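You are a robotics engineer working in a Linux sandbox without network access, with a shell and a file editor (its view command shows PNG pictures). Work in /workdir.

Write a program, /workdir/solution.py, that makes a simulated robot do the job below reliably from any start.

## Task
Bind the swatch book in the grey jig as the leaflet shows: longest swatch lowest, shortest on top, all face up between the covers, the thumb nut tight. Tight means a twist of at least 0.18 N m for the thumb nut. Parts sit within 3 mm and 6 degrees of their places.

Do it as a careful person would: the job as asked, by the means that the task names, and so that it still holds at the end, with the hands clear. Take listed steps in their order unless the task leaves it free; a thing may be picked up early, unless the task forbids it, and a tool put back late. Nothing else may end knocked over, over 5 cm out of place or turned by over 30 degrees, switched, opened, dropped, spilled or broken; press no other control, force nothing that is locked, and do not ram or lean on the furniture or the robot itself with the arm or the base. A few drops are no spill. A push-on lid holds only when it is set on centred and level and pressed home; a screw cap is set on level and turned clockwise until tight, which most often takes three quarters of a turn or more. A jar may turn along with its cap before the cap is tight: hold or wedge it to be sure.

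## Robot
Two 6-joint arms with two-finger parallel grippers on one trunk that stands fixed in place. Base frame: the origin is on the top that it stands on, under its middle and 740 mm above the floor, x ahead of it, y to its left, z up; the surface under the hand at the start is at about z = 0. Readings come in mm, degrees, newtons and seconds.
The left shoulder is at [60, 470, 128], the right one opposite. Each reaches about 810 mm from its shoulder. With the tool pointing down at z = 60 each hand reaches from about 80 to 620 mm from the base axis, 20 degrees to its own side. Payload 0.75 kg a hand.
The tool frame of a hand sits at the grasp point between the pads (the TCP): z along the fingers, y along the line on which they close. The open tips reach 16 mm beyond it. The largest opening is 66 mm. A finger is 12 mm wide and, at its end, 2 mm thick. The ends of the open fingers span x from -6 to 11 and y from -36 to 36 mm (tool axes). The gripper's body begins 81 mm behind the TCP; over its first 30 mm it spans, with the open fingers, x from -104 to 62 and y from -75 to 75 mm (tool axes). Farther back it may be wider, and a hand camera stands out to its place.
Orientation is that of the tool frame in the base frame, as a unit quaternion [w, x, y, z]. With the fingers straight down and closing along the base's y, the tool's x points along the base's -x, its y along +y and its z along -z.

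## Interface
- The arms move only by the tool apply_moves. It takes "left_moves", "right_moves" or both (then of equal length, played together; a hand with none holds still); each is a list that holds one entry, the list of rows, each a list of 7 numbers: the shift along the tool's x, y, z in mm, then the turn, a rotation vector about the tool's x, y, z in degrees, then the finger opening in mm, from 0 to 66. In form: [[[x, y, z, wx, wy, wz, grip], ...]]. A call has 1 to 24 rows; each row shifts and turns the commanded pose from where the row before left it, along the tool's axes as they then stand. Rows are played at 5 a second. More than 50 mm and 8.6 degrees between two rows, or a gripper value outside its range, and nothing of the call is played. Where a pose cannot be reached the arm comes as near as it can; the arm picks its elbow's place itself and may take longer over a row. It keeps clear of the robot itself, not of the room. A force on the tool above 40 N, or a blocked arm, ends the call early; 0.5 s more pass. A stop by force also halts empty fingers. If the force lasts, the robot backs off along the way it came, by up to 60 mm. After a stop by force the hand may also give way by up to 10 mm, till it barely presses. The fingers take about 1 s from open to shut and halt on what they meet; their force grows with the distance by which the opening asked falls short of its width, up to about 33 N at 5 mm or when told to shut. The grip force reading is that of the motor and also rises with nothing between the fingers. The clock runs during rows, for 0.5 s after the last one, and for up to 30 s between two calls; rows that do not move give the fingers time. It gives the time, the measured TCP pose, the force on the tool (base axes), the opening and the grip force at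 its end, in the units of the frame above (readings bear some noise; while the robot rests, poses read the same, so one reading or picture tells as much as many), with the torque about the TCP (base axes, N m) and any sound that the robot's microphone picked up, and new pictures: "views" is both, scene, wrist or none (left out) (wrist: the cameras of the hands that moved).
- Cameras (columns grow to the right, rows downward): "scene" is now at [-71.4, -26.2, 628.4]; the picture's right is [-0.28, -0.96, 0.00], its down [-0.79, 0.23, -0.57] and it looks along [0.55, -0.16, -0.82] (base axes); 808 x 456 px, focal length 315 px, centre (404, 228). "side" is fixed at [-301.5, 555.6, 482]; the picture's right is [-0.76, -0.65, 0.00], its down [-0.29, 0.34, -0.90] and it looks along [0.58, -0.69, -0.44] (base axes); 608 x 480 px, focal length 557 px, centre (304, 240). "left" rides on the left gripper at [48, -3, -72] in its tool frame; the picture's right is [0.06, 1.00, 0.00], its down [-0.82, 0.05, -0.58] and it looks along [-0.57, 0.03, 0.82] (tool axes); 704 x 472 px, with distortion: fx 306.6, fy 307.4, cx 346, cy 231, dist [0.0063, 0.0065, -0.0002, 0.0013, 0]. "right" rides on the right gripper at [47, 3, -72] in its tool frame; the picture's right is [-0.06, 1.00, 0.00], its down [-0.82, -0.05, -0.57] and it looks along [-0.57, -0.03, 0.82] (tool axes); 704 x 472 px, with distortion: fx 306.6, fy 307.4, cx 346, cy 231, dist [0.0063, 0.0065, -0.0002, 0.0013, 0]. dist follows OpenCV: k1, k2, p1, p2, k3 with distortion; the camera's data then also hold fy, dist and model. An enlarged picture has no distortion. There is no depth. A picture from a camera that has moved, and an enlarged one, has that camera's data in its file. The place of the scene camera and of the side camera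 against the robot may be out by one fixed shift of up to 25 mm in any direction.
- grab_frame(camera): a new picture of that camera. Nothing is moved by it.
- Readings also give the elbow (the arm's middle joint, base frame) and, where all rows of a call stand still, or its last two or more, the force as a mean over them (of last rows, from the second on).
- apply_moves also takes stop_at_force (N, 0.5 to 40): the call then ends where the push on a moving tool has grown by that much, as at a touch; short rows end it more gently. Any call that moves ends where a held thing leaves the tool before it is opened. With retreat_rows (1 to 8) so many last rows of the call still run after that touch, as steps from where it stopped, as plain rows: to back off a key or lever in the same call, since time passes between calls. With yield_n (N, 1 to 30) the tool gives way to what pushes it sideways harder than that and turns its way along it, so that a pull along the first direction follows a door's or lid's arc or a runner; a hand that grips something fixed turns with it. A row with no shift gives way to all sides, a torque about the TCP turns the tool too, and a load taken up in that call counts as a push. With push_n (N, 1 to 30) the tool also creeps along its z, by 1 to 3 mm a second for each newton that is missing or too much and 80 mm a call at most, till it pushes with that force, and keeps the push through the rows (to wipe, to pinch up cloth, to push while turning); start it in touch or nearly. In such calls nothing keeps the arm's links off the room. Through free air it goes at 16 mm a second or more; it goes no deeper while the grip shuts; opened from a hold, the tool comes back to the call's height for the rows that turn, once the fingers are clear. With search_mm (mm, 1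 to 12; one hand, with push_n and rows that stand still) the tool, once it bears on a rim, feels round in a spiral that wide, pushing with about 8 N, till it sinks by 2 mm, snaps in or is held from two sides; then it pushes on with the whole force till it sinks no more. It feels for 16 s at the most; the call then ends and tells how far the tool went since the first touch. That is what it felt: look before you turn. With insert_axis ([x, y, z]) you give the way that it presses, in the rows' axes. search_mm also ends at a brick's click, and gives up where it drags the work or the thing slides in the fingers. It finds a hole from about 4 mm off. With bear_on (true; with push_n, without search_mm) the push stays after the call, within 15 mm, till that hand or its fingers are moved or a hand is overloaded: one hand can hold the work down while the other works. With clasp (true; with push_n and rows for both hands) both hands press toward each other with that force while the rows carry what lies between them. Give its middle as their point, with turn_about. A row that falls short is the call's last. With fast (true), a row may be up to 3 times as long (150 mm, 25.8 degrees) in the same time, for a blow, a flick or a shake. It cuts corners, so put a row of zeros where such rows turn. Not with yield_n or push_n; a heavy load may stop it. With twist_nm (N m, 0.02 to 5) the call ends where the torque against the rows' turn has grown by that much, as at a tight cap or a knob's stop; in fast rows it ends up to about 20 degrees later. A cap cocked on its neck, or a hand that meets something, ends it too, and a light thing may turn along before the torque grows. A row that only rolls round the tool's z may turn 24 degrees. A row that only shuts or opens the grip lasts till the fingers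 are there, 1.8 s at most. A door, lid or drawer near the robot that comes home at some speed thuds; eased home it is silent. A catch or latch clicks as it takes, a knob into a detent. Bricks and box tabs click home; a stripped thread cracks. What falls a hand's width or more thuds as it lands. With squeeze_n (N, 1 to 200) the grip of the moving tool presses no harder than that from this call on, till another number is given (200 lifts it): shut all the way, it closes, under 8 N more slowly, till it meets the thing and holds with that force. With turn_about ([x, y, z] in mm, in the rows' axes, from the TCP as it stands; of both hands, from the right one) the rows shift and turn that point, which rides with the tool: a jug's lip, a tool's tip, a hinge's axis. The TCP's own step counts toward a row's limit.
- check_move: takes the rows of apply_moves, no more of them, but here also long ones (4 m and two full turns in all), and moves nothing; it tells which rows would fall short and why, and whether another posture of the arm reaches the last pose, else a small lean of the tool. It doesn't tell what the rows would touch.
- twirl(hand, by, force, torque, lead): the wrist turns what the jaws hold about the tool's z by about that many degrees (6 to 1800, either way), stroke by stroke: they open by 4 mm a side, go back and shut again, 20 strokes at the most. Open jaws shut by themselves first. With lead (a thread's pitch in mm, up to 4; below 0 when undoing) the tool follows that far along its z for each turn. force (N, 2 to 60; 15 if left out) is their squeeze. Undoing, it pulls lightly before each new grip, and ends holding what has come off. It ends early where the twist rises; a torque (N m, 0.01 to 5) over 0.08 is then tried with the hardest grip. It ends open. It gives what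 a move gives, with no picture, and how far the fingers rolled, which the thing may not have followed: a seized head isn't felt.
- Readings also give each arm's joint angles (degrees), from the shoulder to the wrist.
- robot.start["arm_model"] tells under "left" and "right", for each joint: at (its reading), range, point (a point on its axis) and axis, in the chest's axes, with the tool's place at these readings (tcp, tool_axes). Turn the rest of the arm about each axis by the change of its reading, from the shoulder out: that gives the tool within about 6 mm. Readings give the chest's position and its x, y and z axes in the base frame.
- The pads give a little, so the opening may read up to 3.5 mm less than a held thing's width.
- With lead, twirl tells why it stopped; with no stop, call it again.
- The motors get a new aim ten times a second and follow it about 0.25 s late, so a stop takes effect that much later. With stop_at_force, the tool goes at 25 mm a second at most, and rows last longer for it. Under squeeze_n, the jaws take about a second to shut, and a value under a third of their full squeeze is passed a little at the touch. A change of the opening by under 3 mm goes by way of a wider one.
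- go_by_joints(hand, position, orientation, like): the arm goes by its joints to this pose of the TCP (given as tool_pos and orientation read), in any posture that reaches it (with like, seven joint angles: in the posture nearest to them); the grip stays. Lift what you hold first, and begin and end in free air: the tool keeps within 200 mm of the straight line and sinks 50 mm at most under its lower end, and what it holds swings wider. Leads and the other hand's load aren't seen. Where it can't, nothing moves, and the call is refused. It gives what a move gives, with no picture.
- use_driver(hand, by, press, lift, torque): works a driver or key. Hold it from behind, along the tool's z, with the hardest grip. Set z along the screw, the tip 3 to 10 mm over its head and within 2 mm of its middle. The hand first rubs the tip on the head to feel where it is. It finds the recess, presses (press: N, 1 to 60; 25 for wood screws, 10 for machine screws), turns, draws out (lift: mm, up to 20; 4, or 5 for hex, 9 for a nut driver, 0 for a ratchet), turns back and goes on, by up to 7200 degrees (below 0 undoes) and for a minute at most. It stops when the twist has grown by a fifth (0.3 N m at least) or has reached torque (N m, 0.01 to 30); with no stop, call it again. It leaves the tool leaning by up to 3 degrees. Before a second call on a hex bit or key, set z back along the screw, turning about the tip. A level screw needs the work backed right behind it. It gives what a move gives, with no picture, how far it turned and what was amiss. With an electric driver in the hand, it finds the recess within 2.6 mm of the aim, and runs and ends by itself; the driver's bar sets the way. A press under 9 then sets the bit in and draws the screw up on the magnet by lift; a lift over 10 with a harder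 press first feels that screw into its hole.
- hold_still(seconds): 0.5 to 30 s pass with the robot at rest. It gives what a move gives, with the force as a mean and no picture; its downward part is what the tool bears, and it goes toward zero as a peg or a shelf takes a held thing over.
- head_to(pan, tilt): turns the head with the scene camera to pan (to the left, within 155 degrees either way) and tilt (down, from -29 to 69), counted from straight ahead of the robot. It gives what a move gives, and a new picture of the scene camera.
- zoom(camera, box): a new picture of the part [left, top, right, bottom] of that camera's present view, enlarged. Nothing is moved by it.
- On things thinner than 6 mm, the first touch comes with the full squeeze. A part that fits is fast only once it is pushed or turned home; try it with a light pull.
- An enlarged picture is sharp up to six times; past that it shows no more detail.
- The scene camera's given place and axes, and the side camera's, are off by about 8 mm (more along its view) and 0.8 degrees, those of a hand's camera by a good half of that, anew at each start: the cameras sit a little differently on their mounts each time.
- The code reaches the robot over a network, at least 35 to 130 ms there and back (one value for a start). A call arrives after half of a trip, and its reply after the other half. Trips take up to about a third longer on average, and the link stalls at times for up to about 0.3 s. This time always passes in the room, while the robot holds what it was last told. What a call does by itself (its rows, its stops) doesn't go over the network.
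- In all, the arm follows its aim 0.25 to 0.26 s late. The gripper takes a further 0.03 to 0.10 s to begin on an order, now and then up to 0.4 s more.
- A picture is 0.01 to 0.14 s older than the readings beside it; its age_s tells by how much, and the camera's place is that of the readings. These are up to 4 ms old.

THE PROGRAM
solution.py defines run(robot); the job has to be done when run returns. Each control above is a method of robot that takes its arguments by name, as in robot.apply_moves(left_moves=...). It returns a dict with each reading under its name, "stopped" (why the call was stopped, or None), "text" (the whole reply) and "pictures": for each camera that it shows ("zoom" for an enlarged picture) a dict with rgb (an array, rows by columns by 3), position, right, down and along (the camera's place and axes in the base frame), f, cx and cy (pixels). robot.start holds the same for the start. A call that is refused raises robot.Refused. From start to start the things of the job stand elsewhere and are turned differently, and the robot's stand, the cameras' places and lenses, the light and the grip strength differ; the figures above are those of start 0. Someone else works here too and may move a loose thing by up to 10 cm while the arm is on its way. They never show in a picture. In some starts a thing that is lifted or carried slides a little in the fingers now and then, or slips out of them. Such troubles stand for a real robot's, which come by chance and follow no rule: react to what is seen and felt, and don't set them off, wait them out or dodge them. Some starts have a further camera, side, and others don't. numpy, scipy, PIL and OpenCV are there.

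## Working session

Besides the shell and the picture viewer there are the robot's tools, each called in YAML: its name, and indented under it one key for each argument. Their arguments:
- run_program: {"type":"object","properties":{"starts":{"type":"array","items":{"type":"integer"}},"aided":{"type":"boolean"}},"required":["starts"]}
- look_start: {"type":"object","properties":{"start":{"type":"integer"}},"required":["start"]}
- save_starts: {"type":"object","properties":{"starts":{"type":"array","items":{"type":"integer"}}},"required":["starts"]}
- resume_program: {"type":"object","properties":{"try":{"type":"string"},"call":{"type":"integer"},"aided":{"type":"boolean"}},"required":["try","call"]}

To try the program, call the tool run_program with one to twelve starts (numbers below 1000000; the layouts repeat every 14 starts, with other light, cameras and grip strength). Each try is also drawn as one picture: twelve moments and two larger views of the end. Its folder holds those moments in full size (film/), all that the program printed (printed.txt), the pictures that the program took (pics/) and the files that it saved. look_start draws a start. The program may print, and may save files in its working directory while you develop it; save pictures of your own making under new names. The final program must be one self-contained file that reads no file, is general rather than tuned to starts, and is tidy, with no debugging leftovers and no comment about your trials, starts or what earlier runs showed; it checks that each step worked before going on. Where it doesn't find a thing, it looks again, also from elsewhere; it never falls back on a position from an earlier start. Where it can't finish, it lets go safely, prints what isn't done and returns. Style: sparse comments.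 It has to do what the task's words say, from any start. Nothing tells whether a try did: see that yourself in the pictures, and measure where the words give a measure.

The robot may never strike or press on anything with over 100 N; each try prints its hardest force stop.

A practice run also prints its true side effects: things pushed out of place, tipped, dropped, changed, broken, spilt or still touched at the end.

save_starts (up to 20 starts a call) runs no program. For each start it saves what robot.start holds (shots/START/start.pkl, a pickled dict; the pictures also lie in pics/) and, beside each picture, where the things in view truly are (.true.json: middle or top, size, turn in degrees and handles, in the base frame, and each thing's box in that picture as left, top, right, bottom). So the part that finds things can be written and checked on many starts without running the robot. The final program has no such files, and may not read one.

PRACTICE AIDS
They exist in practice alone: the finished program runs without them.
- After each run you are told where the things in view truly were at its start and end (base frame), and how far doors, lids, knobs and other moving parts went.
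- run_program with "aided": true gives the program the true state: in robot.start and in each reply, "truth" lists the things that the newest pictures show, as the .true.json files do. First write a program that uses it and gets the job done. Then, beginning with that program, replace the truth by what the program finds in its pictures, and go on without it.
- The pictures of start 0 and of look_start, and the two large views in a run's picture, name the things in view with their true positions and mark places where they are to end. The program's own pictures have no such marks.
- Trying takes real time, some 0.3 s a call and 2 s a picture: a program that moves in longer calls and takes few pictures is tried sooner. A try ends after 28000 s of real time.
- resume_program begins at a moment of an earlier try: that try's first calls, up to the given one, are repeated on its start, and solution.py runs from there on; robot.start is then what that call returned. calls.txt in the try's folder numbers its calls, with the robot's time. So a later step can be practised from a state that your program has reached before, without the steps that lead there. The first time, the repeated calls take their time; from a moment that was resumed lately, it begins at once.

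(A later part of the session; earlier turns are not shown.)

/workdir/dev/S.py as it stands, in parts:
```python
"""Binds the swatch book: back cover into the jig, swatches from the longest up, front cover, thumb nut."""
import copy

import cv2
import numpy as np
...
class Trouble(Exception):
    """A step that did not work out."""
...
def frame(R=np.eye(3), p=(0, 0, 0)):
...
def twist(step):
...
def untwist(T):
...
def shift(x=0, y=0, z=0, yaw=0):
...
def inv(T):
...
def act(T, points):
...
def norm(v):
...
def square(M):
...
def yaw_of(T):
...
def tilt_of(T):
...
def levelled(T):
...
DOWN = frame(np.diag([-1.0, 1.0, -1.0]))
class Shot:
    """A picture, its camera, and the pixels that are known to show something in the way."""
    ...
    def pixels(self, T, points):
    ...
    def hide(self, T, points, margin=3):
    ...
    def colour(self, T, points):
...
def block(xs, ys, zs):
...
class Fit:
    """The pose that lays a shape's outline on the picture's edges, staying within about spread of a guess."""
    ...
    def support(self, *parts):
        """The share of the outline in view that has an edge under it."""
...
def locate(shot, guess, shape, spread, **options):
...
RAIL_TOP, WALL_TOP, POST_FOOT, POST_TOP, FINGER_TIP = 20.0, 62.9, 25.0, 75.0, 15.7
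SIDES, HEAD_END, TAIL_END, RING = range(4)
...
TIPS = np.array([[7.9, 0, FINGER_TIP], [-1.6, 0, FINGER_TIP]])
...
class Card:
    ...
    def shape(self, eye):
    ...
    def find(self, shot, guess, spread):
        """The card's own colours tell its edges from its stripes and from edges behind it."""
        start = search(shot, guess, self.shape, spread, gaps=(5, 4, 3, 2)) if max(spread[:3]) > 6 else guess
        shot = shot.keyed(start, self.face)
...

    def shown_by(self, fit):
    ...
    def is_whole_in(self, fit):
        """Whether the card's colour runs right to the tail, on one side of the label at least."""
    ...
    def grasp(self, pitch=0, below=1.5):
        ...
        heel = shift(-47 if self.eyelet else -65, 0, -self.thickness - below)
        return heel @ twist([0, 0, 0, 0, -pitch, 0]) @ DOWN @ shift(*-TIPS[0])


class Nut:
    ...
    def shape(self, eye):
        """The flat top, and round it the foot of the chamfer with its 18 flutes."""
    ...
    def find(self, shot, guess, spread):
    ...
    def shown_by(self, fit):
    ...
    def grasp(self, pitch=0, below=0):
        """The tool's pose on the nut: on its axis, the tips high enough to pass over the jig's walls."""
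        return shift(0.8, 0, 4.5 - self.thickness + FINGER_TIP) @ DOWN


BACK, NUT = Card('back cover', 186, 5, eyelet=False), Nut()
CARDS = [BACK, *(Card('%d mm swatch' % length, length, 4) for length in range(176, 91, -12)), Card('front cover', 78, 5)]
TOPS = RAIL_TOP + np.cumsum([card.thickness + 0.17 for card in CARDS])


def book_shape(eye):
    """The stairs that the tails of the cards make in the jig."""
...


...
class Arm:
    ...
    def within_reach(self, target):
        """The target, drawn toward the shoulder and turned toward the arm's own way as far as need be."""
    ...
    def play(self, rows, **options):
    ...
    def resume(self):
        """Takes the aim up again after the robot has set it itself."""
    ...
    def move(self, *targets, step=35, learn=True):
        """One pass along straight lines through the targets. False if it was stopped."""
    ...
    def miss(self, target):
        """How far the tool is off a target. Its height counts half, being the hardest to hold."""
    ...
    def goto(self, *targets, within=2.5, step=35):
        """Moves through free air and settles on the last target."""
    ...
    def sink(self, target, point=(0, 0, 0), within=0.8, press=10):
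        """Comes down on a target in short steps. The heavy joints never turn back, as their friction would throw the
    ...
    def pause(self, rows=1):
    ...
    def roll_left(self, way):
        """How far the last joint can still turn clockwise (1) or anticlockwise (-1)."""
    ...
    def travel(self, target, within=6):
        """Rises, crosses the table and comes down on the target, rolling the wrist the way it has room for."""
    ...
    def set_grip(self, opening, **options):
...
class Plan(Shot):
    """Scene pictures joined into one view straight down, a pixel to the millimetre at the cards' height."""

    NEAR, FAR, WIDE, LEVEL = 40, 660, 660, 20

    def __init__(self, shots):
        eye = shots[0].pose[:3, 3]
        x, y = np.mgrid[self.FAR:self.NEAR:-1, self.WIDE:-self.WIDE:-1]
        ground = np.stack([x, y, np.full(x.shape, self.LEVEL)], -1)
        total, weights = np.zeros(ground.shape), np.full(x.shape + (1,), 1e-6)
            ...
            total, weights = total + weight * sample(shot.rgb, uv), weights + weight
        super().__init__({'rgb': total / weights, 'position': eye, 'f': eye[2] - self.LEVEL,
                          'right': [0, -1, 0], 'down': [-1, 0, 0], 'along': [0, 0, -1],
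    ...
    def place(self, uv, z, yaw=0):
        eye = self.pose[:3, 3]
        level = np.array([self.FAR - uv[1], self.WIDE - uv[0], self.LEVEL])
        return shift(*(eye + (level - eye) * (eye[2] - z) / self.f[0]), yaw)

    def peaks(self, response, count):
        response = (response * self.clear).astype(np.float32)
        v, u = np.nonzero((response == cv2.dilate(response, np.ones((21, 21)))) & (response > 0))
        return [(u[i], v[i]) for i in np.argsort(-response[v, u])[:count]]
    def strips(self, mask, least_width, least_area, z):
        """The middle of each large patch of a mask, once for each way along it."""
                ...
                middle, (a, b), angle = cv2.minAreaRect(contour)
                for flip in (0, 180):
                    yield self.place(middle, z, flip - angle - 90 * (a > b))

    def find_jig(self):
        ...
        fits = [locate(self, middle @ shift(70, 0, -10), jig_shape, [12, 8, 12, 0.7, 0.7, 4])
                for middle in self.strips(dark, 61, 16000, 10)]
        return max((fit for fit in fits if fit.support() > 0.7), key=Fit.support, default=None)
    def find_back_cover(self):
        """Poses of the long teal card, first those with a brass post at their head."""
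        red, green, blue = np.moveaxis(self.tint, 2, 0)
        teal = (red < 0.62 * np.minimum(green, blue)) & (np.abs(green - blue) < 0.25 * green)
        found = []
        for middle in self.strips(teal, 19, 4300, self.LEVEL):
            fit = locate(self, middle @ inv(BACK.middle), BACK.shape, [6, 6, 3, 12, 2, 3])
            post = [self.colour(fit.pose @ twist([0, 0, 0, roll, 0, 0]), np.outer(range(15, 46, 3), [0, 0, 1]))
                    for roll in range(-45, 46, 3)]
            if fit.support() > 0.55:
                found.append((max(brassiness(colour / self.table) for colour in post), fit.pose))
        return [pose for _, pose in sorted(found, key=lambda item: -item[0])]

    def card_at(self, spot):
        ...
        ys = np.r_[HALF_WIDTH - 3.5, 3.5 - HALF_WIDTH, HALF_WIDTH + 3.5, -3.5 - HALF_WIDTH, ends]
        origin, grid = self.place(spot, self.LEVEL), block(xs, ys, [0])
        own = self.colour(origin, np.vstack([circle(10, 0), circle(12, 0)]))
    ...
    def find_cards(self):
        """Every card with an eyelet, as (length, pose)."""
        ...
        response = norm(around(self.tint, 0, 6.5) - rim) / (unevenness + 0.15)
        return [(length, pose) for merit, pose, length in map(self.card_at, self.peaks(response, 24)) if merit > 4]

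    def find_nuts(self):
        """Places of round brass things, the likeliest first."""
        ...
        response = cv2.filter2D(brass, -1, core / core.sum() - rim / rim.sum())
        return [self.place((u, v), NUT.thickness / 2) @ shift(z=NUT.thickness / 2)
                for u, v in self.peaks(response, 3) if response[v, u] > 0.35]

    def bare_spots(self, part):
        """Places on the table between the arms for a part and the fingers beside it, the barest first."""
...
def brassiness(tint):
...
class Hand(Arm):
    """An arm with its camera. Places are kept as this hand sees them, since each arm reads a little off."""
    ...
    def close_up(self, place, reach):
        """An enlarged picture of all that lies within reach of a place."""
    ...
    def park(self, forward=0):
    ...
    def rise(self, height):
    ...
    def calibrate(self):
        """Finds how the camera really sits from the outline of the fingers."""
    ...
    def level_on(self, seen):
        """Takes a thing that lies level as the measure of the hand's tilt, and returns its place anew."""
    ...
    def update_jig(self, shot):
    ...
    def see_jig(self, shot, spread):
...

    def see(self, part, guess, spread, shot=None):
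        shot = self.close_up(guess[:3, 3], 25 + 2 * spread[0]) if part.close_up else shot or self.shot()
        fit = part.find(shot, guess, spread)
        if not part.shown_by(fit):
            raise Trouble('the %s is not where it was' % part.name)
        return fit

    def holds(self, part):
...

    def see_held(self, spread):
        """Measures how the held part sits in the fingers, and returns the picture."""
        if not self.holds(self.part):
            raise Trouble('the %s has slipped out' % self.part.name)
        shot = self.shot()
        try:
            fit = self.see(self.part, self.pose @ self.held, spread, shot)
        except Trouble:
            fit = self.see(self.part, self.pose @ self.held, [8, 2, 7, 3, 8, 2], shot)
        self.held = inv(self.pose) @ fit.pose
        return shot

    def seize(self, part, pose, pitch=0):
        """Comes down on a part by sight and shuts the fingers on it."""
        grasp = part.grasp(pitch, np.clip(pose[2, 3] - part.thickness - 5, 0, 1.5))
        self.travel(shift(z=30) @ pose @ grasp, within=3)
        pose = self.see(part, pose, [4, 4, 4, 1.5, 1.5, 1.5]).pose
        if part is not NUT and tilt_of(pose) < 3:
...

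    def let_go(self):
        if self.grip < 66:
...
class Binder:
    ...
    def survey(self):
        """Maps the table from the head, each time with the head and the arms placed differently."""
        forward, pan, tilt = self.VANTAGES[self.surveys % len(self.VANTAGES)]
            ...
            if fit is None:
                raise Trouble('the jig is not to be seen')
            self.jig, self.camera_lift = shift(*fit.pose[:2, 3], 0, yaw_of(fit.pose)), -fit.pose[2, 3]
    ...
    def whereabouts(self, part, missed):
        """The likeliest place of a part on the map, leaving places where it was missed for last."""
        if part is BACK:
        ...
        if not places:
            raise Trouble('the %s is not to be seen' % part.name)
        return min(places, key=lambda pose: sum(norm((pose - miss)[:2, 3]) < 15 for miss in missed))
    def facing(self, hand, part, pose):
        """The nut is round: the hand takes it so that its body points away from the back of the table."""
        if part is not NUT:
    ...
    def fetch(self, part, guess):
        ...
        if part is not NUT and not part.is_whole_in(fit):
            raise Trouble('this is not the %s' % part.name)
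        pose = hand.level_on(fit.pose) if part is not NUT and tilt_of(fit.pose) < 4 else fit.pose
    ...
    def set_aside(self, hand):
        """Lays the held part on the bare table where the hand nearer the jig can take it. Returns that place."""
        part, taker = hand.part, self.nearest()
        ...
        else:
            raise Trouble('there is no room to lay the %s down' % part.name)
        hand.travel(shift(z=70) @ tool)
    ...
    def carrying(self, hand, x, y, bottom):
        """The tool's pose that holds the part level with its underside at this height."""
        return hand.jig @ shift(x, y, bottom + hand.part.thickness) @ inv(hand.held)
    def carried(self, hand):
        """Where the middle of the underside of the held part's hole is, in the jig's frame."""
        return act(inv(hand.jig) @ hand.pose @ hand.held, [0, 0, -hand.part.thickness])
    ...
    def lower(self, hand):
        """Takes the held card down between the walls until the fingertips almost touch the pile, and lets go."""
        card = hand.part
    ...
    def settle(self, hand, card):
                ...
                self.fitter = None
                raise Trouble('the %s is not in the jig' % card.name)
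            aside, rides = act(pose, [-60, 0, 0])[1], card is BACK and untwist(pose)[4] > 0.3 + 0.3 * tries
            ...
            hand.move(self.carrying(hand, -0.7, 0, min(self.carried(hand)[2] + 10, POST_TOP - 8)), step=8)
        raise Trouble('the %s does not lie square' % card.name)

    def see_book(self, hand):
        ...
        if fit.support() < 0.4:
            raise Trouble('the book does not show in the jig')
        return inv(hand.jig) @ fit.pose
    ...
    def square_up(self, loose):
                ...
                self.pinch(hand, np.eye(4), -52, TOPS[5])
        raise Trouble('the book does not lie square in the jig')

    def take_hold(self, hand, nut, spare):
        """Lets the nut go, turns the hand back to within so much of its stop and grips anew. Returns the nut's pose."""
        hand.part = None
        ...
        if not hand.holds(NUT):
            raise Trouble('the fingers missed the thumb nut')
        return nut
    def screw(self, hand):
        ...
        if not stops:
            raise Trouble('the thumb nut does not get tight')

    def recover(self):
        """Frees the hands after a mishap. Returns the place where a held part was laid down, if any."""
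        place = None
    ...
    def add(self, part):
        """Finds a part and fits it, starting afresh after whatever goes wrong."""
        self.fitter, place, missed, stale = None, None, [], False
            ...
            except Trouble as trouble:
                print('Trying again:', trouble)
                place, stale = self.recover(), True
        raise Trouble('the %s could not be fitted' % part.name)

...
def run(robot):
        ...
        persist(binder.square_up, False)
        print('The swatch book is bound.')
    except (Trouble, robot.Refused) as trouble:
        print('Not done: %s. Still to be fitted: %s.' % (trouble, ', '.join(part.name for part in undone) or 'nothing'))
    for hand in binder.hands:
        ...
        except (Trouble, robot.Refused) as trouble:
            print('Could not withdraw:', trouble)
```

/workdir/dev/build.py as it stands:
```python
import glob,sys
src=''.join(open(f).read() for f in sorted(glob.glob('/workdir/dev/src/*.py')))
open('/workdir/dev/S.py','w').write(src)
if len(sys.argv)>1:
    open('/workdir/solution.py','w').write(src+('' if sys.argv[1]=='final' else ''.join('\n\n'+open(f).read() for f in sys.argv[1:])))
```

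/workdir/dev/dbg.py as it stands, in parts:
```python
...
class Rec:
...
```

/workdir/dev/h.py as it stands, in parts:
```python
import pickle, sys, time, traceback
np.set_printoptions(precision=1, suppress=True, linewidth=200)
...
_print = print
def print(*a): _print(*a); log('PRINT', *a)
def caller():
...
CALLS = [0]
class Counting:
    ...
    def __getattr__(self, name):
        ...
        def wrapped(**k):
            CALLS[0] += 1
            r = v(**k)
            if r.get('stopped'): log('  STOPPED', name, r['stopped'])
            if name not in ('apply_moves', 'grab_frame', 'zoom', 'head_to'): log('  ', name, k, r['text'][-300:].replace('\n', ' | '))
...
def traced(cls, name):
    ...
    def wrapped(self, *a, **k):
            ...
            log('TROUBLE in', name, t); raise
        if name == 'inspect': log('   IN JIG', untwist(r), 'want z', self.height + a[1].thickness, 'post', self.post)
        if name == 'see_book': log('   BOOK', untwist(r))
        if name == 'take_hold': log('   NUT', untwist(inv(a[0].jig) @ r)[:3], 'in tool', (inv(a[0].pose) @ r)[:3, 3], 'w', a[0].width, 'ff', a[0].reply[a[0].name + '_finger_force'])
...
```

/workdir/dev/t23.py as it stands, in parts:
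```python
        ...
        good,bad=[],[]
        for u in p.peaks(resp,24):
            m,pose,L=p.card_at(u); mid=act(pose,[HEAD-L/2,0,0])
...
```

```bash
cd /workdir/dev; grep -B4 "BOOK" ../runs/028_start1/log.txt | grep "#" | tail -3 | cut -c1-200; cat > t22.py <<'E'
from dbg import *
r=Rec('028_start1')
ids=[i for i,f in enumerate(r.fits) if f[1]=='book_shape']
i=ids[-1]
sh=r.shot(i)
f1=Fit(sh,r.fits[i][6],book_shape,[0]*6); f2=Fit(sh,r.fits[i-1][6],jig_shape,[0]*6)
a=overlay([f1,f2],3,(220,20,480,330))
r=Rec('028_start0')
i=[i for i,f in enumerate(r.fits) if f[1]=='book_shape'][-1]
sh=r.shot(i)
f1=Fit(sh,r.fits[i][6],book_shape,[0]*6); f2=Fit(sh,r.fits[i-1][6],jig_shape,[0]*6)
sheet([a,overlay([f1,f2],3,(220,20,480,330))],2)
E
python3 t22.py
```

```text
  #253 see_jig/fit_jig jig_shape [378.2  -3.5  -0.2   0.    0.    0.6] d [ 0.1  0.2  0.2  0.1 -0.2 -0.1] sup [0.99, 0.85]
  #254 see_jig/fit_jig jig_shape [378.2  -3.5  -0.2   0.   -0.    0.6] d [ 0.1  0.3  0.2  0.1 -0.2 -0.1] sup [0.99, 0.85]
  #255 square_up/see_book book_shape [380.6  -4.2  -0.7   0.   -0.    1. ] d [ 2.4 -0.6 -0.5  0.  -0.   0.5] sup [1.0, 0.97]
```

View /workdir/pics/m.png

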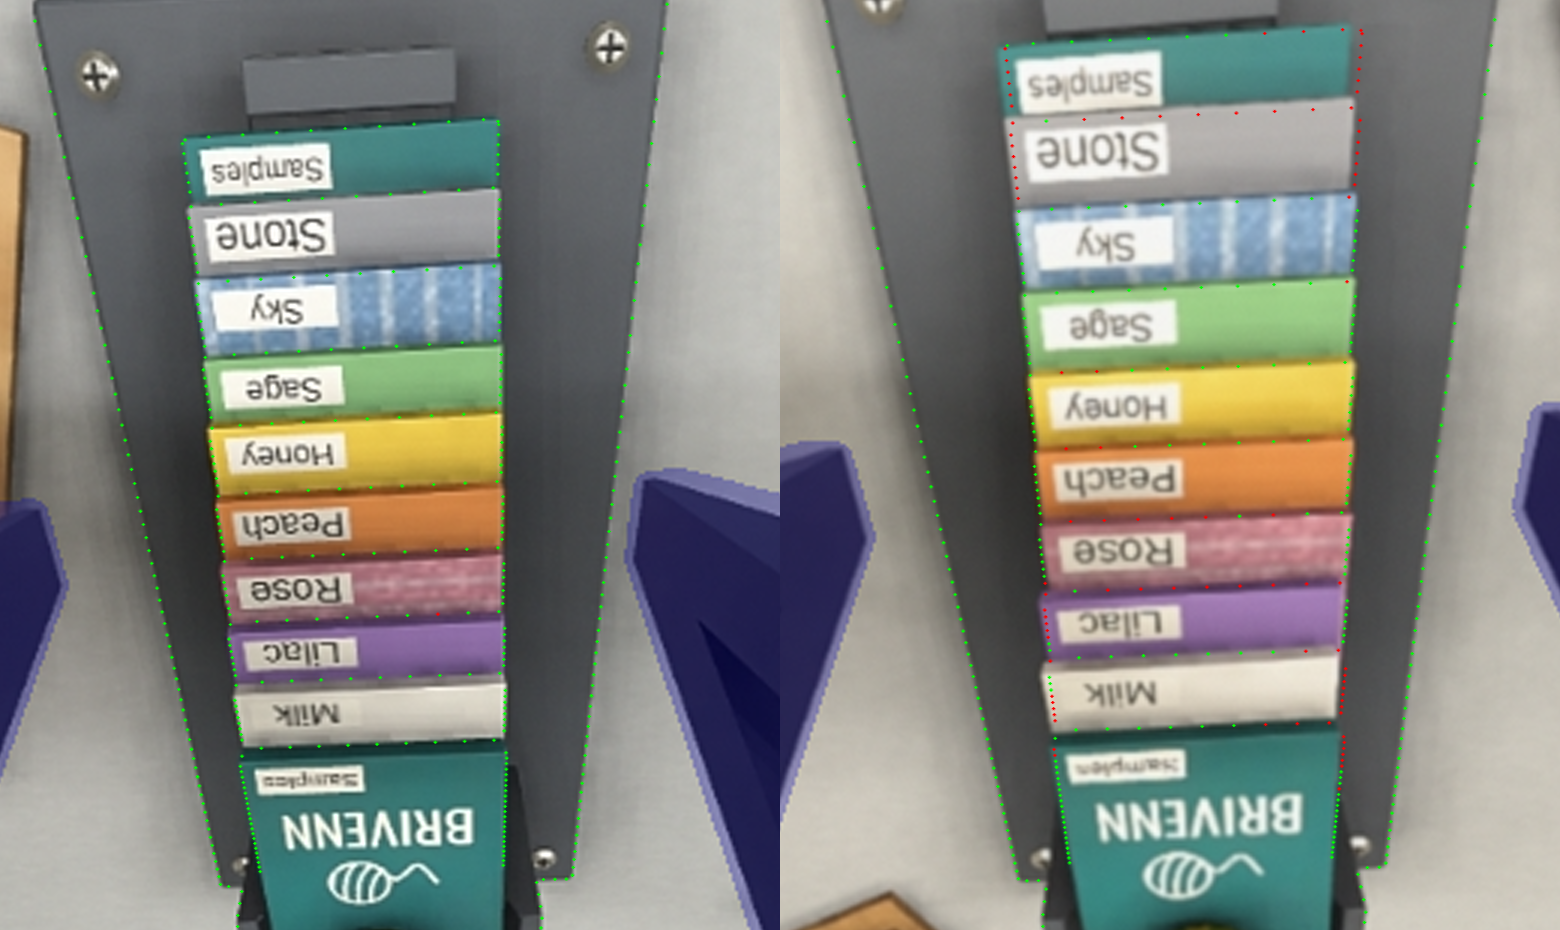

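```bash
cd /workdir/dev; cp -r src src_028; cat > src/g_job.py <<'E'


class Binder:
    STAND_OFF, CRUISE = 46, 105
    VANTAGES = [(0, 0, 52), (-110, 0, 48), (90, 0, 56)]
    LOOKOUTS = [(0, 0, 0), (15, 0, 25), (-15, 10, -10)]

    def __init__(self, robot):
        self.robot = robot
        self.hands = [Hand(robot, 'left'), Hand(robot, 'right')]
        self.jig = self.plan = self.cards = self.nut = self.fitter = None
        self.camera_lift = self.surveys = 0
        self.post = np.zeros(2)
        self.height = RAIL_TOP

    def survey(self):
        """Maps the table from the head, each time with the head and the arms placed differently."""
        forward, pan, tilt = self.VANTAGES[self.surveys % len(self.VANTAGES)]
        self.surveys += 1
        for hand in self.hands:
            hand.park(forward)
        scene = Shot(self.robot.head_to(pan=pan, tilt=tilt)['pictures']['scene'])
        shots = []
        for xs in ((40, 370), (300, 660)):
            for ys in ((-640, 30), (-30, 640)):
                uv = scene.pixels(np.eye(4), block(xs, ys, [RAIL_TOP]))
                box = np.r_[np.maximum(uv.min(0), 0), np.minimum(uv.max(0), scene.rgb.shape[1::-1])]
                shots.append(Shot(self.robot.zoom(camera='scene', box=[int(v) for v in box])['pictures']['zoom']))
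        if self.jig is None:
            fit = Plan(shots).find_jig()
            if fit is None:
                raise Trouble('the jig is not to be seen')
            self.jig, self.camera_lift = shift(*fit.pose[:2, 3], 0, yaw_of(fit.pose)), -fit.pose[2, 3]
        for shot in shots:
            shot.pose[2, 3] += self.camera_lift
        self.plan = Plan(shots)
        self.cards = [(length, pose) for length, pose in self.plan.find_cards() if not over(self.jig, pose)]
        if self.height > RAIL_TOP:
            self.cards += [(length, pose) for length, pose in Plan(shots, self.height).find_cards()
                           if over(self.jig, pose) and norm((pose - self.jig)[:2, 3]) > 12]
        if self.nut is None:
            self.nut = next(iter(self.plan.find_nuts()), None)

    def prepare(self):
        for hand in self.hands:
            hand.calibrate()
        self.jig = None
        self.survey()
        for hand in self.hands:
            self.call_on(hand)
            hand.jig = self.jig
            hand.travel(hand.within_reach(self.jig @ shift(-120, 0, 130) @ DOWN))
            hand.see_jig(hand.shot(), [20, 20, 10, 2.5, 2.5, 3])
            hand.offset = shift(*(hand.jig[:3, 3] - self.jig[:3, 3]))
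            hand.pitch = next((pitch for pitch, least in ((0, 42), (10, 42), (20, 28))
                               if self.ease_at_jig(hand, CARDS[1], pitch) > least), None)
            if hand.pitch is not None:
                hand.travel(self.stand_off(hand, CARDS[1]), within=3)
                hand.see_jig(hand.shot(), [6, 6, 6, 1, 1, 1])

    def call_on(self, hand):
        for other in self.hands:
            if other is not hand:
                other.park()

    def nearest(self):
        return max(self.hands, key=lambda hand: hand.side * self.jig[1, 3])

    def whereabouts(self, part, missed):
        """The likeliest place of a part on the map, leaving places where it was missed for last."""
        if part is BACK:
            places = self.plan.find_back_cover()
        elif part is NUT:
            places = [pose for pose in self.plan.find_nuts() if self.nut is None or norm((pose - self.nut)[:2, 3]) < 300]
        else:
            places = [pose for length, pose in sorted(self.cards, key=lambda card: abs(card[0] - part.length))
                      if abs(length - part.length) < 18]
        if not places:
            raise Trouble('the %s is not to be seen' % part.name)
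        return min(places, key=lambda pose: sum(norm((pose - miss)[:2, 3]) < 15 for miss in missed))

    def facing(self, hand, part, pose):
        """The nut is round: the hand takes it so that its body points away from the back of the table."""
        if part is not NUT:
            return pose
        return shift(*pose[:3, 3], hand.side * np.interp(pose[0, 3], [250, 420], [-60, 70]))

    def ease_at(self, hand, part, pose, pitch):
        tool = self.facing(hand, part, hand.offset @ pose) @ part.grasp(pitch)
        return hand.ease(tool, shift(z=80) @ tool)

    def ease_at_jig(self, hand, part, pitch):
        return hand.ease(*(hand.jig @ shift(z=z) @ part.grasp(pitch) for z in (RAIL_TOP, POST_TOP + 25)))

    def way_for(self, part, pose):
        """The hand and its pitch to take a part with, and whether it reaches the jig that way too."""
        ways = []
        for hand in self.hands:
            for pitch in (0, 10, 20, 30, -15):
                ease = self.ease_at(hand, part, pose, pitch)
                onward = min(ease, self.ease_at_jig(hand, part, pitch)) if hand.pitch is not None else 0
                direct = onward > 24 and 0 <= pitch <= 20
                ease = onward if direct else ease
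                if ease:
                    ways.append((100 * direct + min(ease, 42) + 0.05 * ease - 0.5 * abs(pitch), hand, pitch, direct))
        if not ways:
            raise Trouble('the %s is out of reach' % part.name)
        return max(ways, key=lambda way: way[0])[1:]

    def look_for(self, hand, part, place, looks):
        """The part's pose as the hand's camera shows it, from another side on each new look."""
        self.call_on(hand)
        guess = self.facing(hand, part, hand.offset @ place)
        hand.travel(hand.within_reach(levelled(guess) @ shift(*self.LOOKOUTS[looks % len(self.LOOKOUTS)]) @ part.lookout))
        fit = hand.see(part, guess, [18, 18, 5 if part is NUT else 10, 2.5, 2.5, 4], wider=[22, 22, 18, 10, 8, 6])
        if part is NUT:
            return fit.pose
        if not part.is_whole_in(fit):
            raise Trouble('this is not the %s' % part.name)
        return hand.level_on(fit.pose) if tilt_of(fit.pose) < 4 else fit.pose

    def set_aside(self, hand):
        """Lays the held part on the bare table where the hand nearer the jig can take it. Returns that place."""
        part, taker = hand.part, self.nearest()
        with suppress(Trouble):
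            hand.see_held([2, 2, 2, 2, 3, 1.5])
        hand.check_hold()
        for spot in self.plan.bare_spots(part)[:600]:
            tool = self.facing(hand, part, hand.offset @ spot) @ inv(hand.held)
            if min(hand.ease(tool, shift(z=80) @ tool), self.ease_at(taker, part, spot, taker.pitch)) > 35:
                break
        else:
            raise Trouble('there is no room to lay the %s down' % part.name)
        hand.travel(shift(z=70) @ tool)
        hand.goto(shift(z=20) @ tool, within=4)
        hand.sink(shift(z=0 if part is NUT else 1.5) @ tool, within=3, press=7)
        hand.let_go()
        hand.rise(self.CRUISE)
        return spot

    def stand_off(self, hand, part):
        return hand.jig @ shift(-self.STAND_OFF, 0, POST_TOP + part.thickness) @ part.grasp(hand.pitch)

    def carrying(self, hand, x, y, bottom):
        """The tool's pose that holds the part level with its underside at this height."""
        return hand.jig @ shift(x, y, bottom + hand.part.thickness) @ inv(hand.held)

    def carried(self, hand):
        """Where the middle of the underside of the held part's hole is, in the jig's frame."""
        return act(inv(hand.jig) @ hand.pose @ hand.held, [0, 0, -hand.part.thickness])

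    def threaded(self, hand):
        *aside, bottom = self.carried(hand)
        return norm(aside - self.post) < 7 and bottom < (WALL_TOP - 3 if hand.part is BACK else POST_TOP - 2.5)

    def bring_down(self, hand, place, bottom, **options):
        hole = act(hand.held, [0, 0, -hand.part.thickness])
        return hand.sink(self.carrying(hand, *place, bottom), hole, **options)

    def nudge(self, hand, forward):
        hand.move(shift(*forward * hand.jig[:3, 0]) @ hand.pose, step=8, learn=False)

    def see_post(self, hand, shot):
        fit = locate(shot, hand.jig @ shift(*self.post / 2, POST_TOP), tip_shape, [2.5, 2, 0, 0, 0, 0],
                     gaps=(1.5, 1, 0.7, 0.5), count=400)
        x, y = (inv(hand.jig) @ fit.pose)[:2, 3]
        if fit.support() > 0.75 and fit.outline.seen.mean() > 0.45 and -4.5 < x < 2.2 and abs(y) < 2.5:
            self.post = np.array([x, y])

    def hover(self, hand):
        """Measures the held part and the jig in one picture, then holds the part right over its place."""
        hand.lean = hand.jig_lean
        if hand.miss(self.carrying(hand, -self.STAND_OFF, 0, POST_TOP)) > 60:
            hand.travel(self.carrying(hand, -self.STAND_OFF, 0, POST_TOP + 16))
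        self.fitter = hand
        for _ in range(4):
            hand.goto(self.carrying(hand, -self.STAND_OFF, 0, POST_TOP))
            shot = hand.see_held([3, 1, 2, 2, 3, 1])
            if hand.miss(self.carrying(hand, -self.STAND_OFF, 0, POST_TOP)) < 3.5:
                break
        shot.hide(hand.pose @ hand.held, hand.part.solid)
        hand.update_jig(shot)
        if hand.part is not BACK:
            self.see_post(hand, shot)
        x, y = (-2.5, 0) if hand.part is BACK else self.post
        hand.goto(*(self.carrying(hand, along, y, POST_TOP + 18) for along in (-self.STAND_OFF, x)), within=4)
        hand.see_held([1, 0.5, 1, 0.7, 1.5, 0.7])
        self.bring_down(hand, (x, y), POST_TOP + 4, within=0.6)
        return x, y

    def put_in(self, hand):
        """Brings the held part down over the post's tip, or the back cover between the walls."""
        for _ in range(4):
            place = self.hover(hand)
            self.bring_down(hand, place, WALL_TOP - 9 if hand.part is BACK else POST_TOP - 7, within=3, press=8)
            hand.see_held([1, 0.5, 2.5, 1, 4, 1])
            if hand.part is NUT and not self.threaded(hand):
                hand.feel()
                hand.see_held([1, 0.5, 2.5, 1, 4, 1])
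            if self.threaded(hand):
                return
            hand.goto(shift(z=15) @ hand.pose, self.carrying(hand, -self.STAND_OFF, 0, POST_TOP + 14), within=6)
        raise Trouble('the %s does not go in' % hand.part.name)

    def lower(self, hand):
        """Takes the held card down between the walls until the fingertips almost touch the pile, and lets go."""
        card = hand.part
        for back in (1.5, 3) if card is BACK else (0.3, 1.5, -0.3, 2.5):
            overhang = -act(inv(hand.held), TIPS)[:, 2].min() - card.thickness
            floor = self.height + (2 if card is BACK else np.clip(overhang + 1, 1.5, 3 if card is FRONT else 5))
            self.bring_down(hand, [-back, 0], floor, within=1.5, press=7)
            hand.see_held([1, 0.5, 2.5, 1, 4, 1])
            if self.carried(hand)[2] < min(floor + 3, WALL_TOP - 0.5):
                break
            hand.move(self.carrying(hand, -back, 0, self.carried(hand)[2] + 4), step=8, learn=False)
        if card is BACK:  # its tail only drops behind the rail's end stop once its head is at the wall
            self.nudge(hand, 4 - self.carried(hand)[0])
        hand.let_go()

    def inspect(self, hand, card):
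        """The card's pose in the jig, or None if it is not there."""
        hand.rise(self.CRUISE - 10)
        hand.travel(self.stand_off(hand, card), within=2.5)
        shot = hand.shot()
        hand.see_jig(shot, [3, 3, 3, 0.5, 0.5, 0.5])
        try:
            fit = hand.see(card, hand.jig @ shift(z=self.height + card.thickness), [1.5, 1.5, 3, 1, 2, 1.5], shot,
                           wider=[7, 7, 18, 5, 9, 12])
        except Trouble:
            return None
        self.see_post(hand, shot)
        pose = inv(hand.jig) @ fit.pose
        return pose if pose[2, 3] - card.thickness > self.height - 2.3 else None

    def settle(self, hand, card):
        """Lowers the card onto the pile and takes it again until it lies flat and square. False if it is not there."""
        for tries in range(4):
            if hand.part:
                self.lower(hand)
            pose = self.inspect(hand, card)
            if pose is None:
                return False
            gap, aside = pose[2, 3] - card.thickness - self.height, act(pose, [-60, 0, 0])[1]
            rides = card is BACK and untwist(pose)[4] > 0.3 + 0.3 * tries
            if max(norm(pose[:2, 3]), abs(aside)) < 2.4 + 0.4 * tries and gap < 2 and tilt_of(pose) < 2 and not rides:
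                self.height += card.thickness + 0.17
                return True
            hand.seize(card, hand.jig @ pose, hand.pitch)
            if self.threaded(hand):
                hand.move(self.carrying(hand, -0.3, 0, min(self.carried(hand)[2] + 10, POST_TOP - 8)), step=8)
            else:
                hand.rise(self.CRUISE + 10)
                self.put_in(hand)
        raise Trouble('the %s does not lie square' % card.name)

    def see_book(self, hand):
        """The poses in the jig of the whole pile and, were it turned like the front cover, of the pile again."""
        hand.rise(self.CRUISE)
        hand.travel(hand.within_reach(hand.jig @ shift(-135, 0, 125) @ DOWN))
        shot = hand.shot()
        hand.see_jig(shot, [4, 4, 4, 1, 1, 1])
        book = locate(shot, hand.jig, book_shape, [2.5, 0.7, 0.7, 0, 0, 2.5], gaps=(3, 2, 1.4, 1), rate=crispness)
        if book.support() < 0.4:
            raise Trouble('the book does not show in the jig')
        shot.hide(book.pose @ shift(z=TOPS[-1] + NUT.thickness), NUT.solid)
        covers = [FRONT.find(shot, book.pose @ shift(z=TOPS[-1]), [1, 1, 1.5, 0.5, 1, yaw]) for yaw in (3, 25)]
        cover = next((fit for fit in covers if fit.support(SIDES, TAIL_END) > 0.6), None)
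        if cover is None:
            raise Trouble('the front cover does not show on the book')
        return inv(hand.jig) @ book.pose, inv(hand.jig) @ cover.pose @ shift(z=-TOPS[-1])

    def pinch(self, hand, book, x, z):
        """Takes the pile by its sides with the fingertips at this place, and pushes it home along the jig's middle."""
        grasp = shift(x, 0, z) @ twist([0, 0, 0, 0, -hand.pitch, 0]) @ DOWN @ shift(*-TIPS.mean(0))
        hand.goto(hand.jig @ book @ shift(z=TOPS[-1] + 12 - z) @ grasp, within=3)
        hand.update_jig(hand.shot())
        if hand.sink(hand.jig @ book @ grasp, TIPS.mean(0), within=1.5, press=7):
            hand.set_grip(0)
            hand.move(hand.jig @ shift(3, 0, book[2, 3]) @ grasp, step=8, learn=False)
            along, _, height = act(inv(hand.jig) @ hand.pose, TIPS.mean(0))
            hand.sink(hand.jig @ shift(along - x, 0, height - z) @ grasp, TIPS.mean(0), within=0.7)
            hand.let_go()
        hand.rise(self.CRUISE)

    def square_up(self, loose):
        """Lines the pile up with the jig. Returns whether the front cover had to be turned by itself."""
        hand, turned = self.nearest(), False
        self.call_on(hand)
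        for squeezes in range(6):
            book, cover = self.see_book(hand)
            off = max(1 - book[0, 3], *np.abs(act(book, [[0, 0, 0], [-80, 0, 0]])[:, 1]))
            if abs(yaw_of(inv(book) @ cover)) > 3.5:
                self.pinch(hand, cover, -45, TOPS[-2] + 1)
                turned = True
            elif squeezes and off < 1.1 + 0.25 * squeezes:
                return turned
            else:
                self.pinch(hand, book, -100, RAIL_TOP + 2)
                if loose:  # the fingers bear at their tips, so the upper cards need a squeeze of their own
                    self.pinch(hand, np.eye(4), -52, TOPS[5])
        raise Trouble('the book does not lie square in the jig')

    def take_hold(self, hand, nut, spare):
        """Lets the nut go, turns the hand back to within so much of its stop and grips anew. Returns the nut's pose."""
        hand.part = None
        hand.set_grip(46)
        grasp, pads = shift(*nut[:3, 3], yaw_of(hand.pose @ DOWN)) @ NUT.grasp(), (0, 0, 10)
        if hand.pose[2, 3] < grasp[2, 3] - 3:
            hand.goto(shift(z=8) @ grasp)
        hand.roll(spare - hand.roll_left(-1))
        nut = hand.see(NUT, shift(*nut[:3, 3], yaw_of(hand.pose @ DOWN)), [2, 2, 3], wider=[6, 6, 6]).pose
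        grasp = nut @ NUT.grasp()
        for _ in range(3):
            if hand.miss(grasp) > 3.5 or hand.pose[2, 3] < grasp[2, 3] - 2:
                hand.goto(shift(z=8) @ grasp)
            hand.sink(grasp, pads, within=1.2)
            if norm((act(hand.pose, pads) - act(grasp, pads))[:2]) < 1.6 and hand.pose[2, 3] > grasp[2, 3] - 2:
                break
        hand.set_grip(0)
        if not hand.holds(NUT):
            raise Trouble('the fingers missed the thumb nut')
        return nut

    def screw(self, hand):
        """Runs the nut down stroke by stroke and tightens it till the twist has twice stopped the hand.
        False if the nut is not on the post."""
        def resists(angle, step, twist_nm):
            return not hand.roll(angle, step, twist_nm=twist_nm) and 'torque' in hand.reply['stopped']

        if hand.part:
            nut = hand.pose @ hand.held
            resists(min(hand.roll_left(1), 90), 14, 0.1)
        else:
            nut = hand.jig @ shift(*self.post, self.height + 3 + NUT.thickness)
            hand.travel(nut @ shift(z=30) @ NUT.grasp())
            try:
                nut = hand.see(NUT, nut, [5, 5, 5]).pose
            except Trouble:
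                return False
        levels, seats, stops, home = [0.28, 0.28, 0.26, 0.24, 0.22, 0.21], 0, 0, None
        for _ in range(20):
            nut = self.take_hold(hand, nut, 35 if seats else 0)
            along, _, top = (inv(hand.jig) @ nut)[:3, 3]
            home = along if home is None else home
            if along < home - 2.5:  # the strokes have walked the book out of the jig
                self.nudge(hand, home - along)
                nut = shift(*(home - along) * hand.jig[:3, 0]) @ nut
            if seats < (1 if top - NUT.thickness < self.height + 3 else 3):
                seats = seats + 1 if resists(hand.roll_left(1), 14, 0.1) else 0
                continue
            stops += resists(60, 3, levels.pop(0))
            if stops == 2 or not levels:
                break
        hand.let_go()
        hand.rise(self.CRUISE + 15)
        if not stops:
            raise Trouble('the thumb nut does not get tight')
        return True

    def recover(self):
        """Frees the hands after a mishap. Returns the place where a held part was laid down, if any."""
        place = None
        for hand in self.hands:
            with suppress(Trouble):
                if hand.part and hand.holds(hand.part) and not self.threaded(hand):
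                    hand.rise(self.CRUISE)
                    place, self.fitter = self.set_aside(hand), None
            hand.let_go()
            with suppress(Trouble):
                hand.rise(self.CRUISE)
        return place

    def add(self, part):
        """Finds a part and fits it, starting afresh after whatever goes wrong."""
        self.fitter, place, missed, stale = None, None, [], False
        for _ in range(10):
            try:
                if self.fitter is None:
                    if place is None:
                        if stale:
                            self.survey()
                        place = self.whereabouts(part, missed)
                    missed.append(place)
                    hand, pitch, direct = self.way_for(part, place)
                    pose = self.look_for(hand, part, place, len(missed) - 1)
                    missed.pop()
                    hand.seize(part, pose, pitch)
                    hand.rise(self.CRUISE)
                    if not direct:
                        place = self.set_aside(hand)
                        continue
                    self.put_in(hand)
                if self.screw(self.fitter) if part is NUT else self.settle(self.fitter, part):
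                    return
                self.fitter = None
                raise Trouble('the %s is not in the jig' % part.name)
            except Trouble as trouble:
                print('Trying again:', trouble)
                place, stale = self.recover(), True
        raise Trouble('the %s could not be fitted' % part.name)

    def finish(self):
        """Tightening twists the book; turning its front cover back can in turn ease the nut."""
        for _ in range(3):
            if not self.square_up(False):
                return
            self.screw(self.nearest())
        raise Trouble('the front cover turns along with the nut')

    def persist(self, step, *arguments):
        for left in (2, 1, 0):
            try:
                return step(*arguments)
            except Trouble as trouble:
                if not left:
                    raise
                print('Trying again:', trouble)
                self.recover()


def run(robot):
    binder = Binder(robot)
    undone = CARDS + [NUT]
    try:
        binder.persist(binder.prepare)
        while undone:
            if undone[0] is NUT:
                binder.persist(binder.square_up, True)
            binder.add(undone[0])
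            undone.pop(0)
        binder.persist(binder.finish)
        print('The swatch book is bound.')
    except (Trouble, robot.Refused) as trouble:
        print('Not done: %s. Still to be fitted: %s.' % (trouble, ', '.join(part.name for part in undone) or 'nothing'))
    try:
        binder.recover()
        for hand in binder.hands:
            hand.park()
    except (Trouble, robot.Refused) as trouble:
        print('Could not withdraw:', trouble)
E
python3 - <<'E'
def edit(p,*pairs):
    s=open(p).read()
    for a,b in pairs:
        assert s.count(a)==1,(p,a,s.count(a))
        s=s.replace(a,b)
    open(p,'w').write(s)
edit('src/a_geom.py',("import copy\n","import copy\nfrom contextlib import suppress\n"))
edit('src/c_things.py',
("if max(spread[:3]) > 6 else guess","if max(spread) > 6 else guess"),
("@ DOWN @ shift(*-TIPS[0])\n","@ DOWN @ shift(*-TIPS[int(pitch < 0)])\n"),
("shift(0.8, 0, 4.5 - self.thickness + FINGER_TIP)","shift(0.8, 0, 5.5 - self.thickness + FINGER_TIP)"),
("""BACK, NUT = Card('back cover', 186, 5, eyelet=False), Nut()
CARDS = [BACK, *(Card('%d mm swatch' % length, length, 4) for length in range(176, 91, -12)), Card('front cover', 78, 5)]
""","""BACK, FRONT, NUT = Card('back cover', 186, 5, eyelet=False), Card('front cover', 78, 5), Nut()
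CARDS = [BACK, *(Card('%d mm swatch' % length, length, 4) for length in range(176, 91, -12)), FRONT]
"""),
("""def book_shape(eye):""","""def over(jig, pose):
    x, y, _ = (inv(jig) @ pose)[:3, 3]
    return -190 < x < 50 and abs(y) < 45


def book_shape(eye):"""))
edit('src/e_survey.py',
("""a pixel to the millimetre at the cards' height.\"\"\"

    NEAR, FAR, WIDE, LEVEL = 40, 660, 660, 20

    def __init__(self, shots):
        eye = shots[0].pose[:3, 3]
""","""a pixel to the millimetre at the given height.\"\"\"

    NEAR, FAR, WIDE = 40, 660, 660

    def __init__(self, shots, level=RAIL_TOP):
        self.level, eye = level, shots[0].pose[:3, 3]
"""),
("np.full(x.shape, self.LEVEL)","np.full(x.shape, level)"),
("eye[2] - self.LEVEL,","eye[2] - level,"),
("""        level = np.array([self.FAR - uv[1], self.WIDE - uv[0], self.LEVEL])
        return shift(*(eye + (level - eye) * (eye[2] - z) / self.f[0]), yaw)""",
"""        ray = np.array([self.FAR - uv[1], self.WIDE - uv[0], self.level]) - eye
        return shift(*(eye + ray * (eye[2] - z) / self.f[0]), yaw)"""),
("""    def peaks(self, response, count):""","""    def peaks(self, response, least, count):"""),
("& (response > 0))","& (response > least))"),
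("""                for flip in (0, 180):
                    yield self.place(middle, z, flip - angle - 90 * (a > b))""",
"""                yield [self.place(middle, z, flip - angle - 90 * (a > b)) for flip in (0, 180)]"""),
("for middle in self.strips(dark, 61, 16000, 10)]","for ways in self.strips(dark, 61, 16000, 10) for middle in ways]"),
("""        \"\"\"Poses of the long teal card, first those with a brass post at their head.\"\"\"
        red, green, blue = np.moveaxis(self.tint, 2, 0)
        teal = (red < 0.62 * np.minimum(green, blue)) & (np.abs(green - blue) < 0.25 * green)
        found = []
        for middle in self.strips(teal, 19, 4300, self.LEVEL):
            fit = locate(self, middle @ inv(BACK.middle), BACK.shape, [6, 6, 3, 12, 2, 3])
            post = [self.colour(fit.pose @ twist([0, 0, 0, roll, 0, 0]), np.outer(range(15, 46, 3), [0, 0, 1]))
                    for roll in range(-45, 46, 3)]
            if fit.support() > 0.55:
                found.append((max(brassiness(colour / self.table) for colour in post), fit.pose))
        return [pose for _, pose in sorted(found, key=lambda item: -item[0])]
""","""        \"\"\"Poses of long teal cards, each with its head at the end that shows the brass post best.\"\"\"
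        def post(fit):
            line = np.outer(range(15, 46, 3), [0, 0, 1])
            return max(brassiness(self.colour(fit.pose @ twist([0, 0, 0, roll, 0, 0]), line) / self.table)
                       for roll in range(-45, 46, 3))

        red, green, blue = np.moveaxis(self.tint, 2, 0)
        teal = (red < 0.62 * np.minimum(green, blue)) & (np.abs(green - blue) < 0.25 * green)
        fits = [max((locate(self, middle @ inv(BACK.middle), BACK.shape, [6, 6, 3, 12, 2, 3]) for middle in ways), key=post)
                for ways in self.strips(teal, 19, 4300, self.level)]
        return [fit.pose for fit in sorted(fits, key=post, reverse=True) if fit.support() > 0.55]
"""),
("self.place(spot, self.LEVEL), block","self.place(spot, self.level), block"),
("self.peaks(response, 24)) if merit > 4]","self.peaks(response, 1.8, 24)) if merit > 4]"),
("""        return [self.place((u, v), NUT.thickness / 2) @ shift(z=NUT.thickness / 2)
                for u, v in self.peaks(response, 3) if response[v, u] > 0.35]""",
"""        return [self.place(uv, NUT.thickness / 2) @ shift(z=NUT.thickness / 2) for uv in self.peaks(response, 0.35, 3)]"""))
edit('src/f_hand.py',
("""    def see(self, part, guess, spread, shot=None):
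        shot = self.close_up(guess[:3, 3], 25 + 2 * spread[0]) if part.close_up else shot or self.shot()
        fit = part.find(shot, guess, spread)
        if not part.shown_by(fit):
            raise Trouble('the %s is not where it was' % part.name)
        return fit
""","""    def see(self, part, guess, spread, shot=None, wider=None):
        shot = self.close_up(guess[:3, 3], 25 + 2 * spread[0]) if part.close_up else shot or self.shot()
        fit = part.find(shot, guess, spread)
        if part.shown_by(fit):
            return fit
        if wider is None:
            raise Trouble('the %s is not where it was' % part.name)
        return self.see(part, guess, wider, shot)
"""),
("""    def see_held(self, spread):
        \"\"\"Measures how the held part sits in the fingers, and returns the picture.\"\"\"
        if not self.holds(self.part):
            raise Trouble('the %s has slipped out' % self.part.name)
        shot = self.shot()
        try:
            fit = self.see(self.part, self.pose @ self.held, spread, shot)
        except Trouble:
            fit = self.see(self.part, self.pose @ self.held, [8, 2, 7, 3, 8, 2], shot)
""","""    def check_hold(self):
        if not self.holds(self.part):
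            raise Trouble('the %s has slipped out' % self.part.name)

    def see_held(self, spread):
        \"\"\"Measures how the held part sits in the fingers, and returns the picture.\"\"\"
        self.check_hold()
        shot = self.shot()
        fit = self.see(self.part, self.pose @ self.held, spread, shot, wider=[8, 2, 7, 3, 8, 2])
"""),
("""    def seize(self, part, pose, pitch=0):""","""    def seize(self, part, pose, pitch):"""),
("""        grasp = part.grasp(pitch, np.clip(pose[2, 3] - part.thickness - 5, 0, 1.5))
""","""        grasp = part.grasp(pitch, -0.5 if over(self.jig, pose) else np.clip(pose[2, 3] - part.thickness - 5, 0, 1.5))
"""),
("""        pose = self.see(part, pose, [4, 4, 4, 1.5, 1.5, 1.5]).pose""","""        pose = self.see(part, pose, [4, 4, 4, 1.5, 1.5, 1.5], wider=[8, 8, 10, 4, 4, 3]).pose"""),
("""    def let_go(self):""","""    def feel(self):
        \"\"\"Feels the held part onto what lies under it, then touches down anew to leave the hand without a load.\"\"\"
        if self.play(self.pause(6), push_n=5, search_mm=4) and self.play([[0, 0, 3, 0, 0, 0, 0]] * 2, stop_at_force=1):
            self.resume()

    def let_go(self):"""))
edit('h.py',
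("        if name == 'inspect': log(","        if name == 'inspect' and r is not None: log("),
("log('   BOOK', untwist(r))","log('   BOOK', untwist(r[0]), 'cover', untwist(r[1]))"),
("            CALLS[0] += 1\n","            CALLS[0] += 1\n            if CALLS[0] > 1500: raise RuntimeError('too long')\n"),
("            if r.get('stopped'): log(","            if 'push_n' in k or 'stop_at_force' in k: log('  FEEL', [l for l in r['text'].split('\\n') if not re.match(r'(left|right|chest|head|t:)', l)])\n            if k.get('twist_nm'): log('  TWIST', k['twist_nm'], [r[n + '_moment'] for n in ('left', 'right') if n + '_moves' in k])\n            if r.get('stopped'): log("),
("import pickle, sys,","import re, pickle, sys,"),
("def print(*a): _print(*a); log('PRINT', *a)","PRINTS = [0]\ndef print(*a):\n    _print(*a); log('PRINT', *a); PRINTS[0] += 1\n    if PRINTS[0] == 7: raise RuntimeError('too many')"))
E
python3 build.py h.py; python3 -m pyflakes S.py 2>/dev/null || python3 -c "import S"; sed -i 's/p.peaks(resp,24)/p.peaks(resp,0,24)/' t23.py; cat > t25.py <<'E'
from t23 import *
for run in ('028_start10','028_start2'):
    shots=plan_of(run,surveys(run)[0]); lift=-Plan(shots).find_jig().pose[2,3]
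    for s in shots: s.pose[2,3]+=lift
    p=Plan(shots); print([untwist(x) for x in p.find_back_cover()],[round(l) for l,_ in p.find_cards()],[x[:3,3] for x in p.find_nuts()])
for run in ('028_start0','028_start1','028_start7'):
    r=Rec(run)
    for i in [i for i,f in enumerate(r.fits) if f[1]=='book_shape'][:4]:
        sh=r.shot(i); b=r.fits[i][6]; sh.hide(b@shift(z=TOPS[-1]+15),NUT.solid)
        for yaw in (3,25):
            f=FRONT.find(sh,b@shift(z=TOPS[-1]),[1,1,1.5,.5,1,yaw]); print(run,i,yaw,untwist(inv(b)@f.pose),round(f.support(SIDES,TAIL_END),2),end=' | ')
        print()
E
python3 t25.py
```

```text
[array([463.4 , 233.9 ,  18.91,   5.07,   3.81,  93.49])] [92, 129, 138, 105, 153, 177, 117, 165, 81] [array([ 444.44, -353.27,   15.  ]), array([249.43, 624.86,  15.  ]), array([319.88, 555.43,  15.  ])]
[array([506.74, 365.45,  15.19,  22.24,  20.54,  87.94])] [93, 104, 141, 172, 154, 118, 117, 166, 68] [array([ 441.45, -206.27,   15.  ]), array([352.61, 666.81,  15.  ]), array([ 357.72, -330.85,   15.  ])]
028_start0 264 3 [-0.51  1.66 63.01  0.05  0.73  2.73] 1.0 | 028_start0 264 25 [-0.51  1.67 63.02  0.05  0.74  2.75] 1.0 | 
028_start0 269 3 [-0.16 -0.12 63.55  0.05  0.04 -0.17] 1.0 | 028_start0 269 25 [-0.15 -0.12 63.55  0.05  0.05 -0.17] 1.0 | 
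028_start0 290 3 [-0.36  1.47 63.49 -0.05  0.32  2.03] 1.0 | 028_start0 290 25 [-0.36  1.48 63.49 -0.04  0.33  2.04] 1.0 | 
028_start0 295 3 [-0.4   1.34 63.39  0.03 -0.05  1.98] 1.0 | 028_start0 295 25 [-0.4   1.35 63.39  0.04 -0.05  1.99] 1.0 | 
028_start1 149 3 [-0.18  1.19 63.39  0.03  0.12  1.54] 1.0 | 028_start1 149 25 [-0.18  1.19 63.39  0.03  0.12  1.55] 1.0 | 
028_start1 153 3 [-0.24  0.23 63.31  0.04  0.1   0.3 ] 1.0 | 028_start1 153 25 [-0.24  0.23 63.32  0.04  0.1   0.3 ] 1.0 | 
028_start1 157 3 [-0.31  0.24 63.29 -0.05  0.12  0.16] 1.0 | 028_start1 157 25 [-0.3   0.24 63.29 -0.05  0.12  0.16] 1.0 | 
028_start1 161 3 [-0.26  0.35 63.3  -0.02  0.02  0.22] 1.0 | 028_start1 161 25 [-0.26  0.35 63.29 -0.02  0.03  0.22] 1.0 | 
028_start7 141 3 [-0.31  0.71 63.42  0.08  0.96  0.84] 1.0 | 028_start7 141 25 [-0.31  0.71 63.42  0.08  0.96  0.84] 1.0 | 
028_start7 145 3 [-0.77 -1.24 63.36  0.02  0.1  -1.85] 1.0 | 028_start7 145 25 [-0.77 -1.25 63.36  0.02  0.11 -1.86] 1.0 | 
028_start7 149 3 [-0.17 -0.76 63.71 -0.03 -0.24 -1.23] 1.0 | 028_start7 149 25 [-0.17 -0.76 63.71 -0.03 -0.23 -1.24] 1.0 | 
```

```bash
cd /workdir/dev; cat > ed.py <<'E'
def edit(p,*pairs):
    s=open(p).read()
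    for a,b in pairs:
        assert s.count(a)==1,(p,a,s.count(a))
        s=s.replace(a,b)
    open(p,'w').write(s)
E
python3 - <<'E'
from ed import edit
edit('src/g_job.py',("""        covers = [FRONT.find(shot, book.pose @ shift(z=TOPS[-1]), [1, 1, 1.5, 0.5, 1, yaw]) for yaw in (3, 25)]
        cover = next((fit for fit in covers if fit.support(SIDES, TAIL_END) > 0.6), None)
        if cover is None:
""","""        cover = FRONT.find(shot, book.pose @ shift(z=TOPS[-1]), [1, 1, 1.5, 0.5, 1, 25])
        if cover.support(SIDES, TAIL_END) < 0.6:
"""))
E
python3 build.py h.py; python3 -c "import S"
```

```text
(no output)
```

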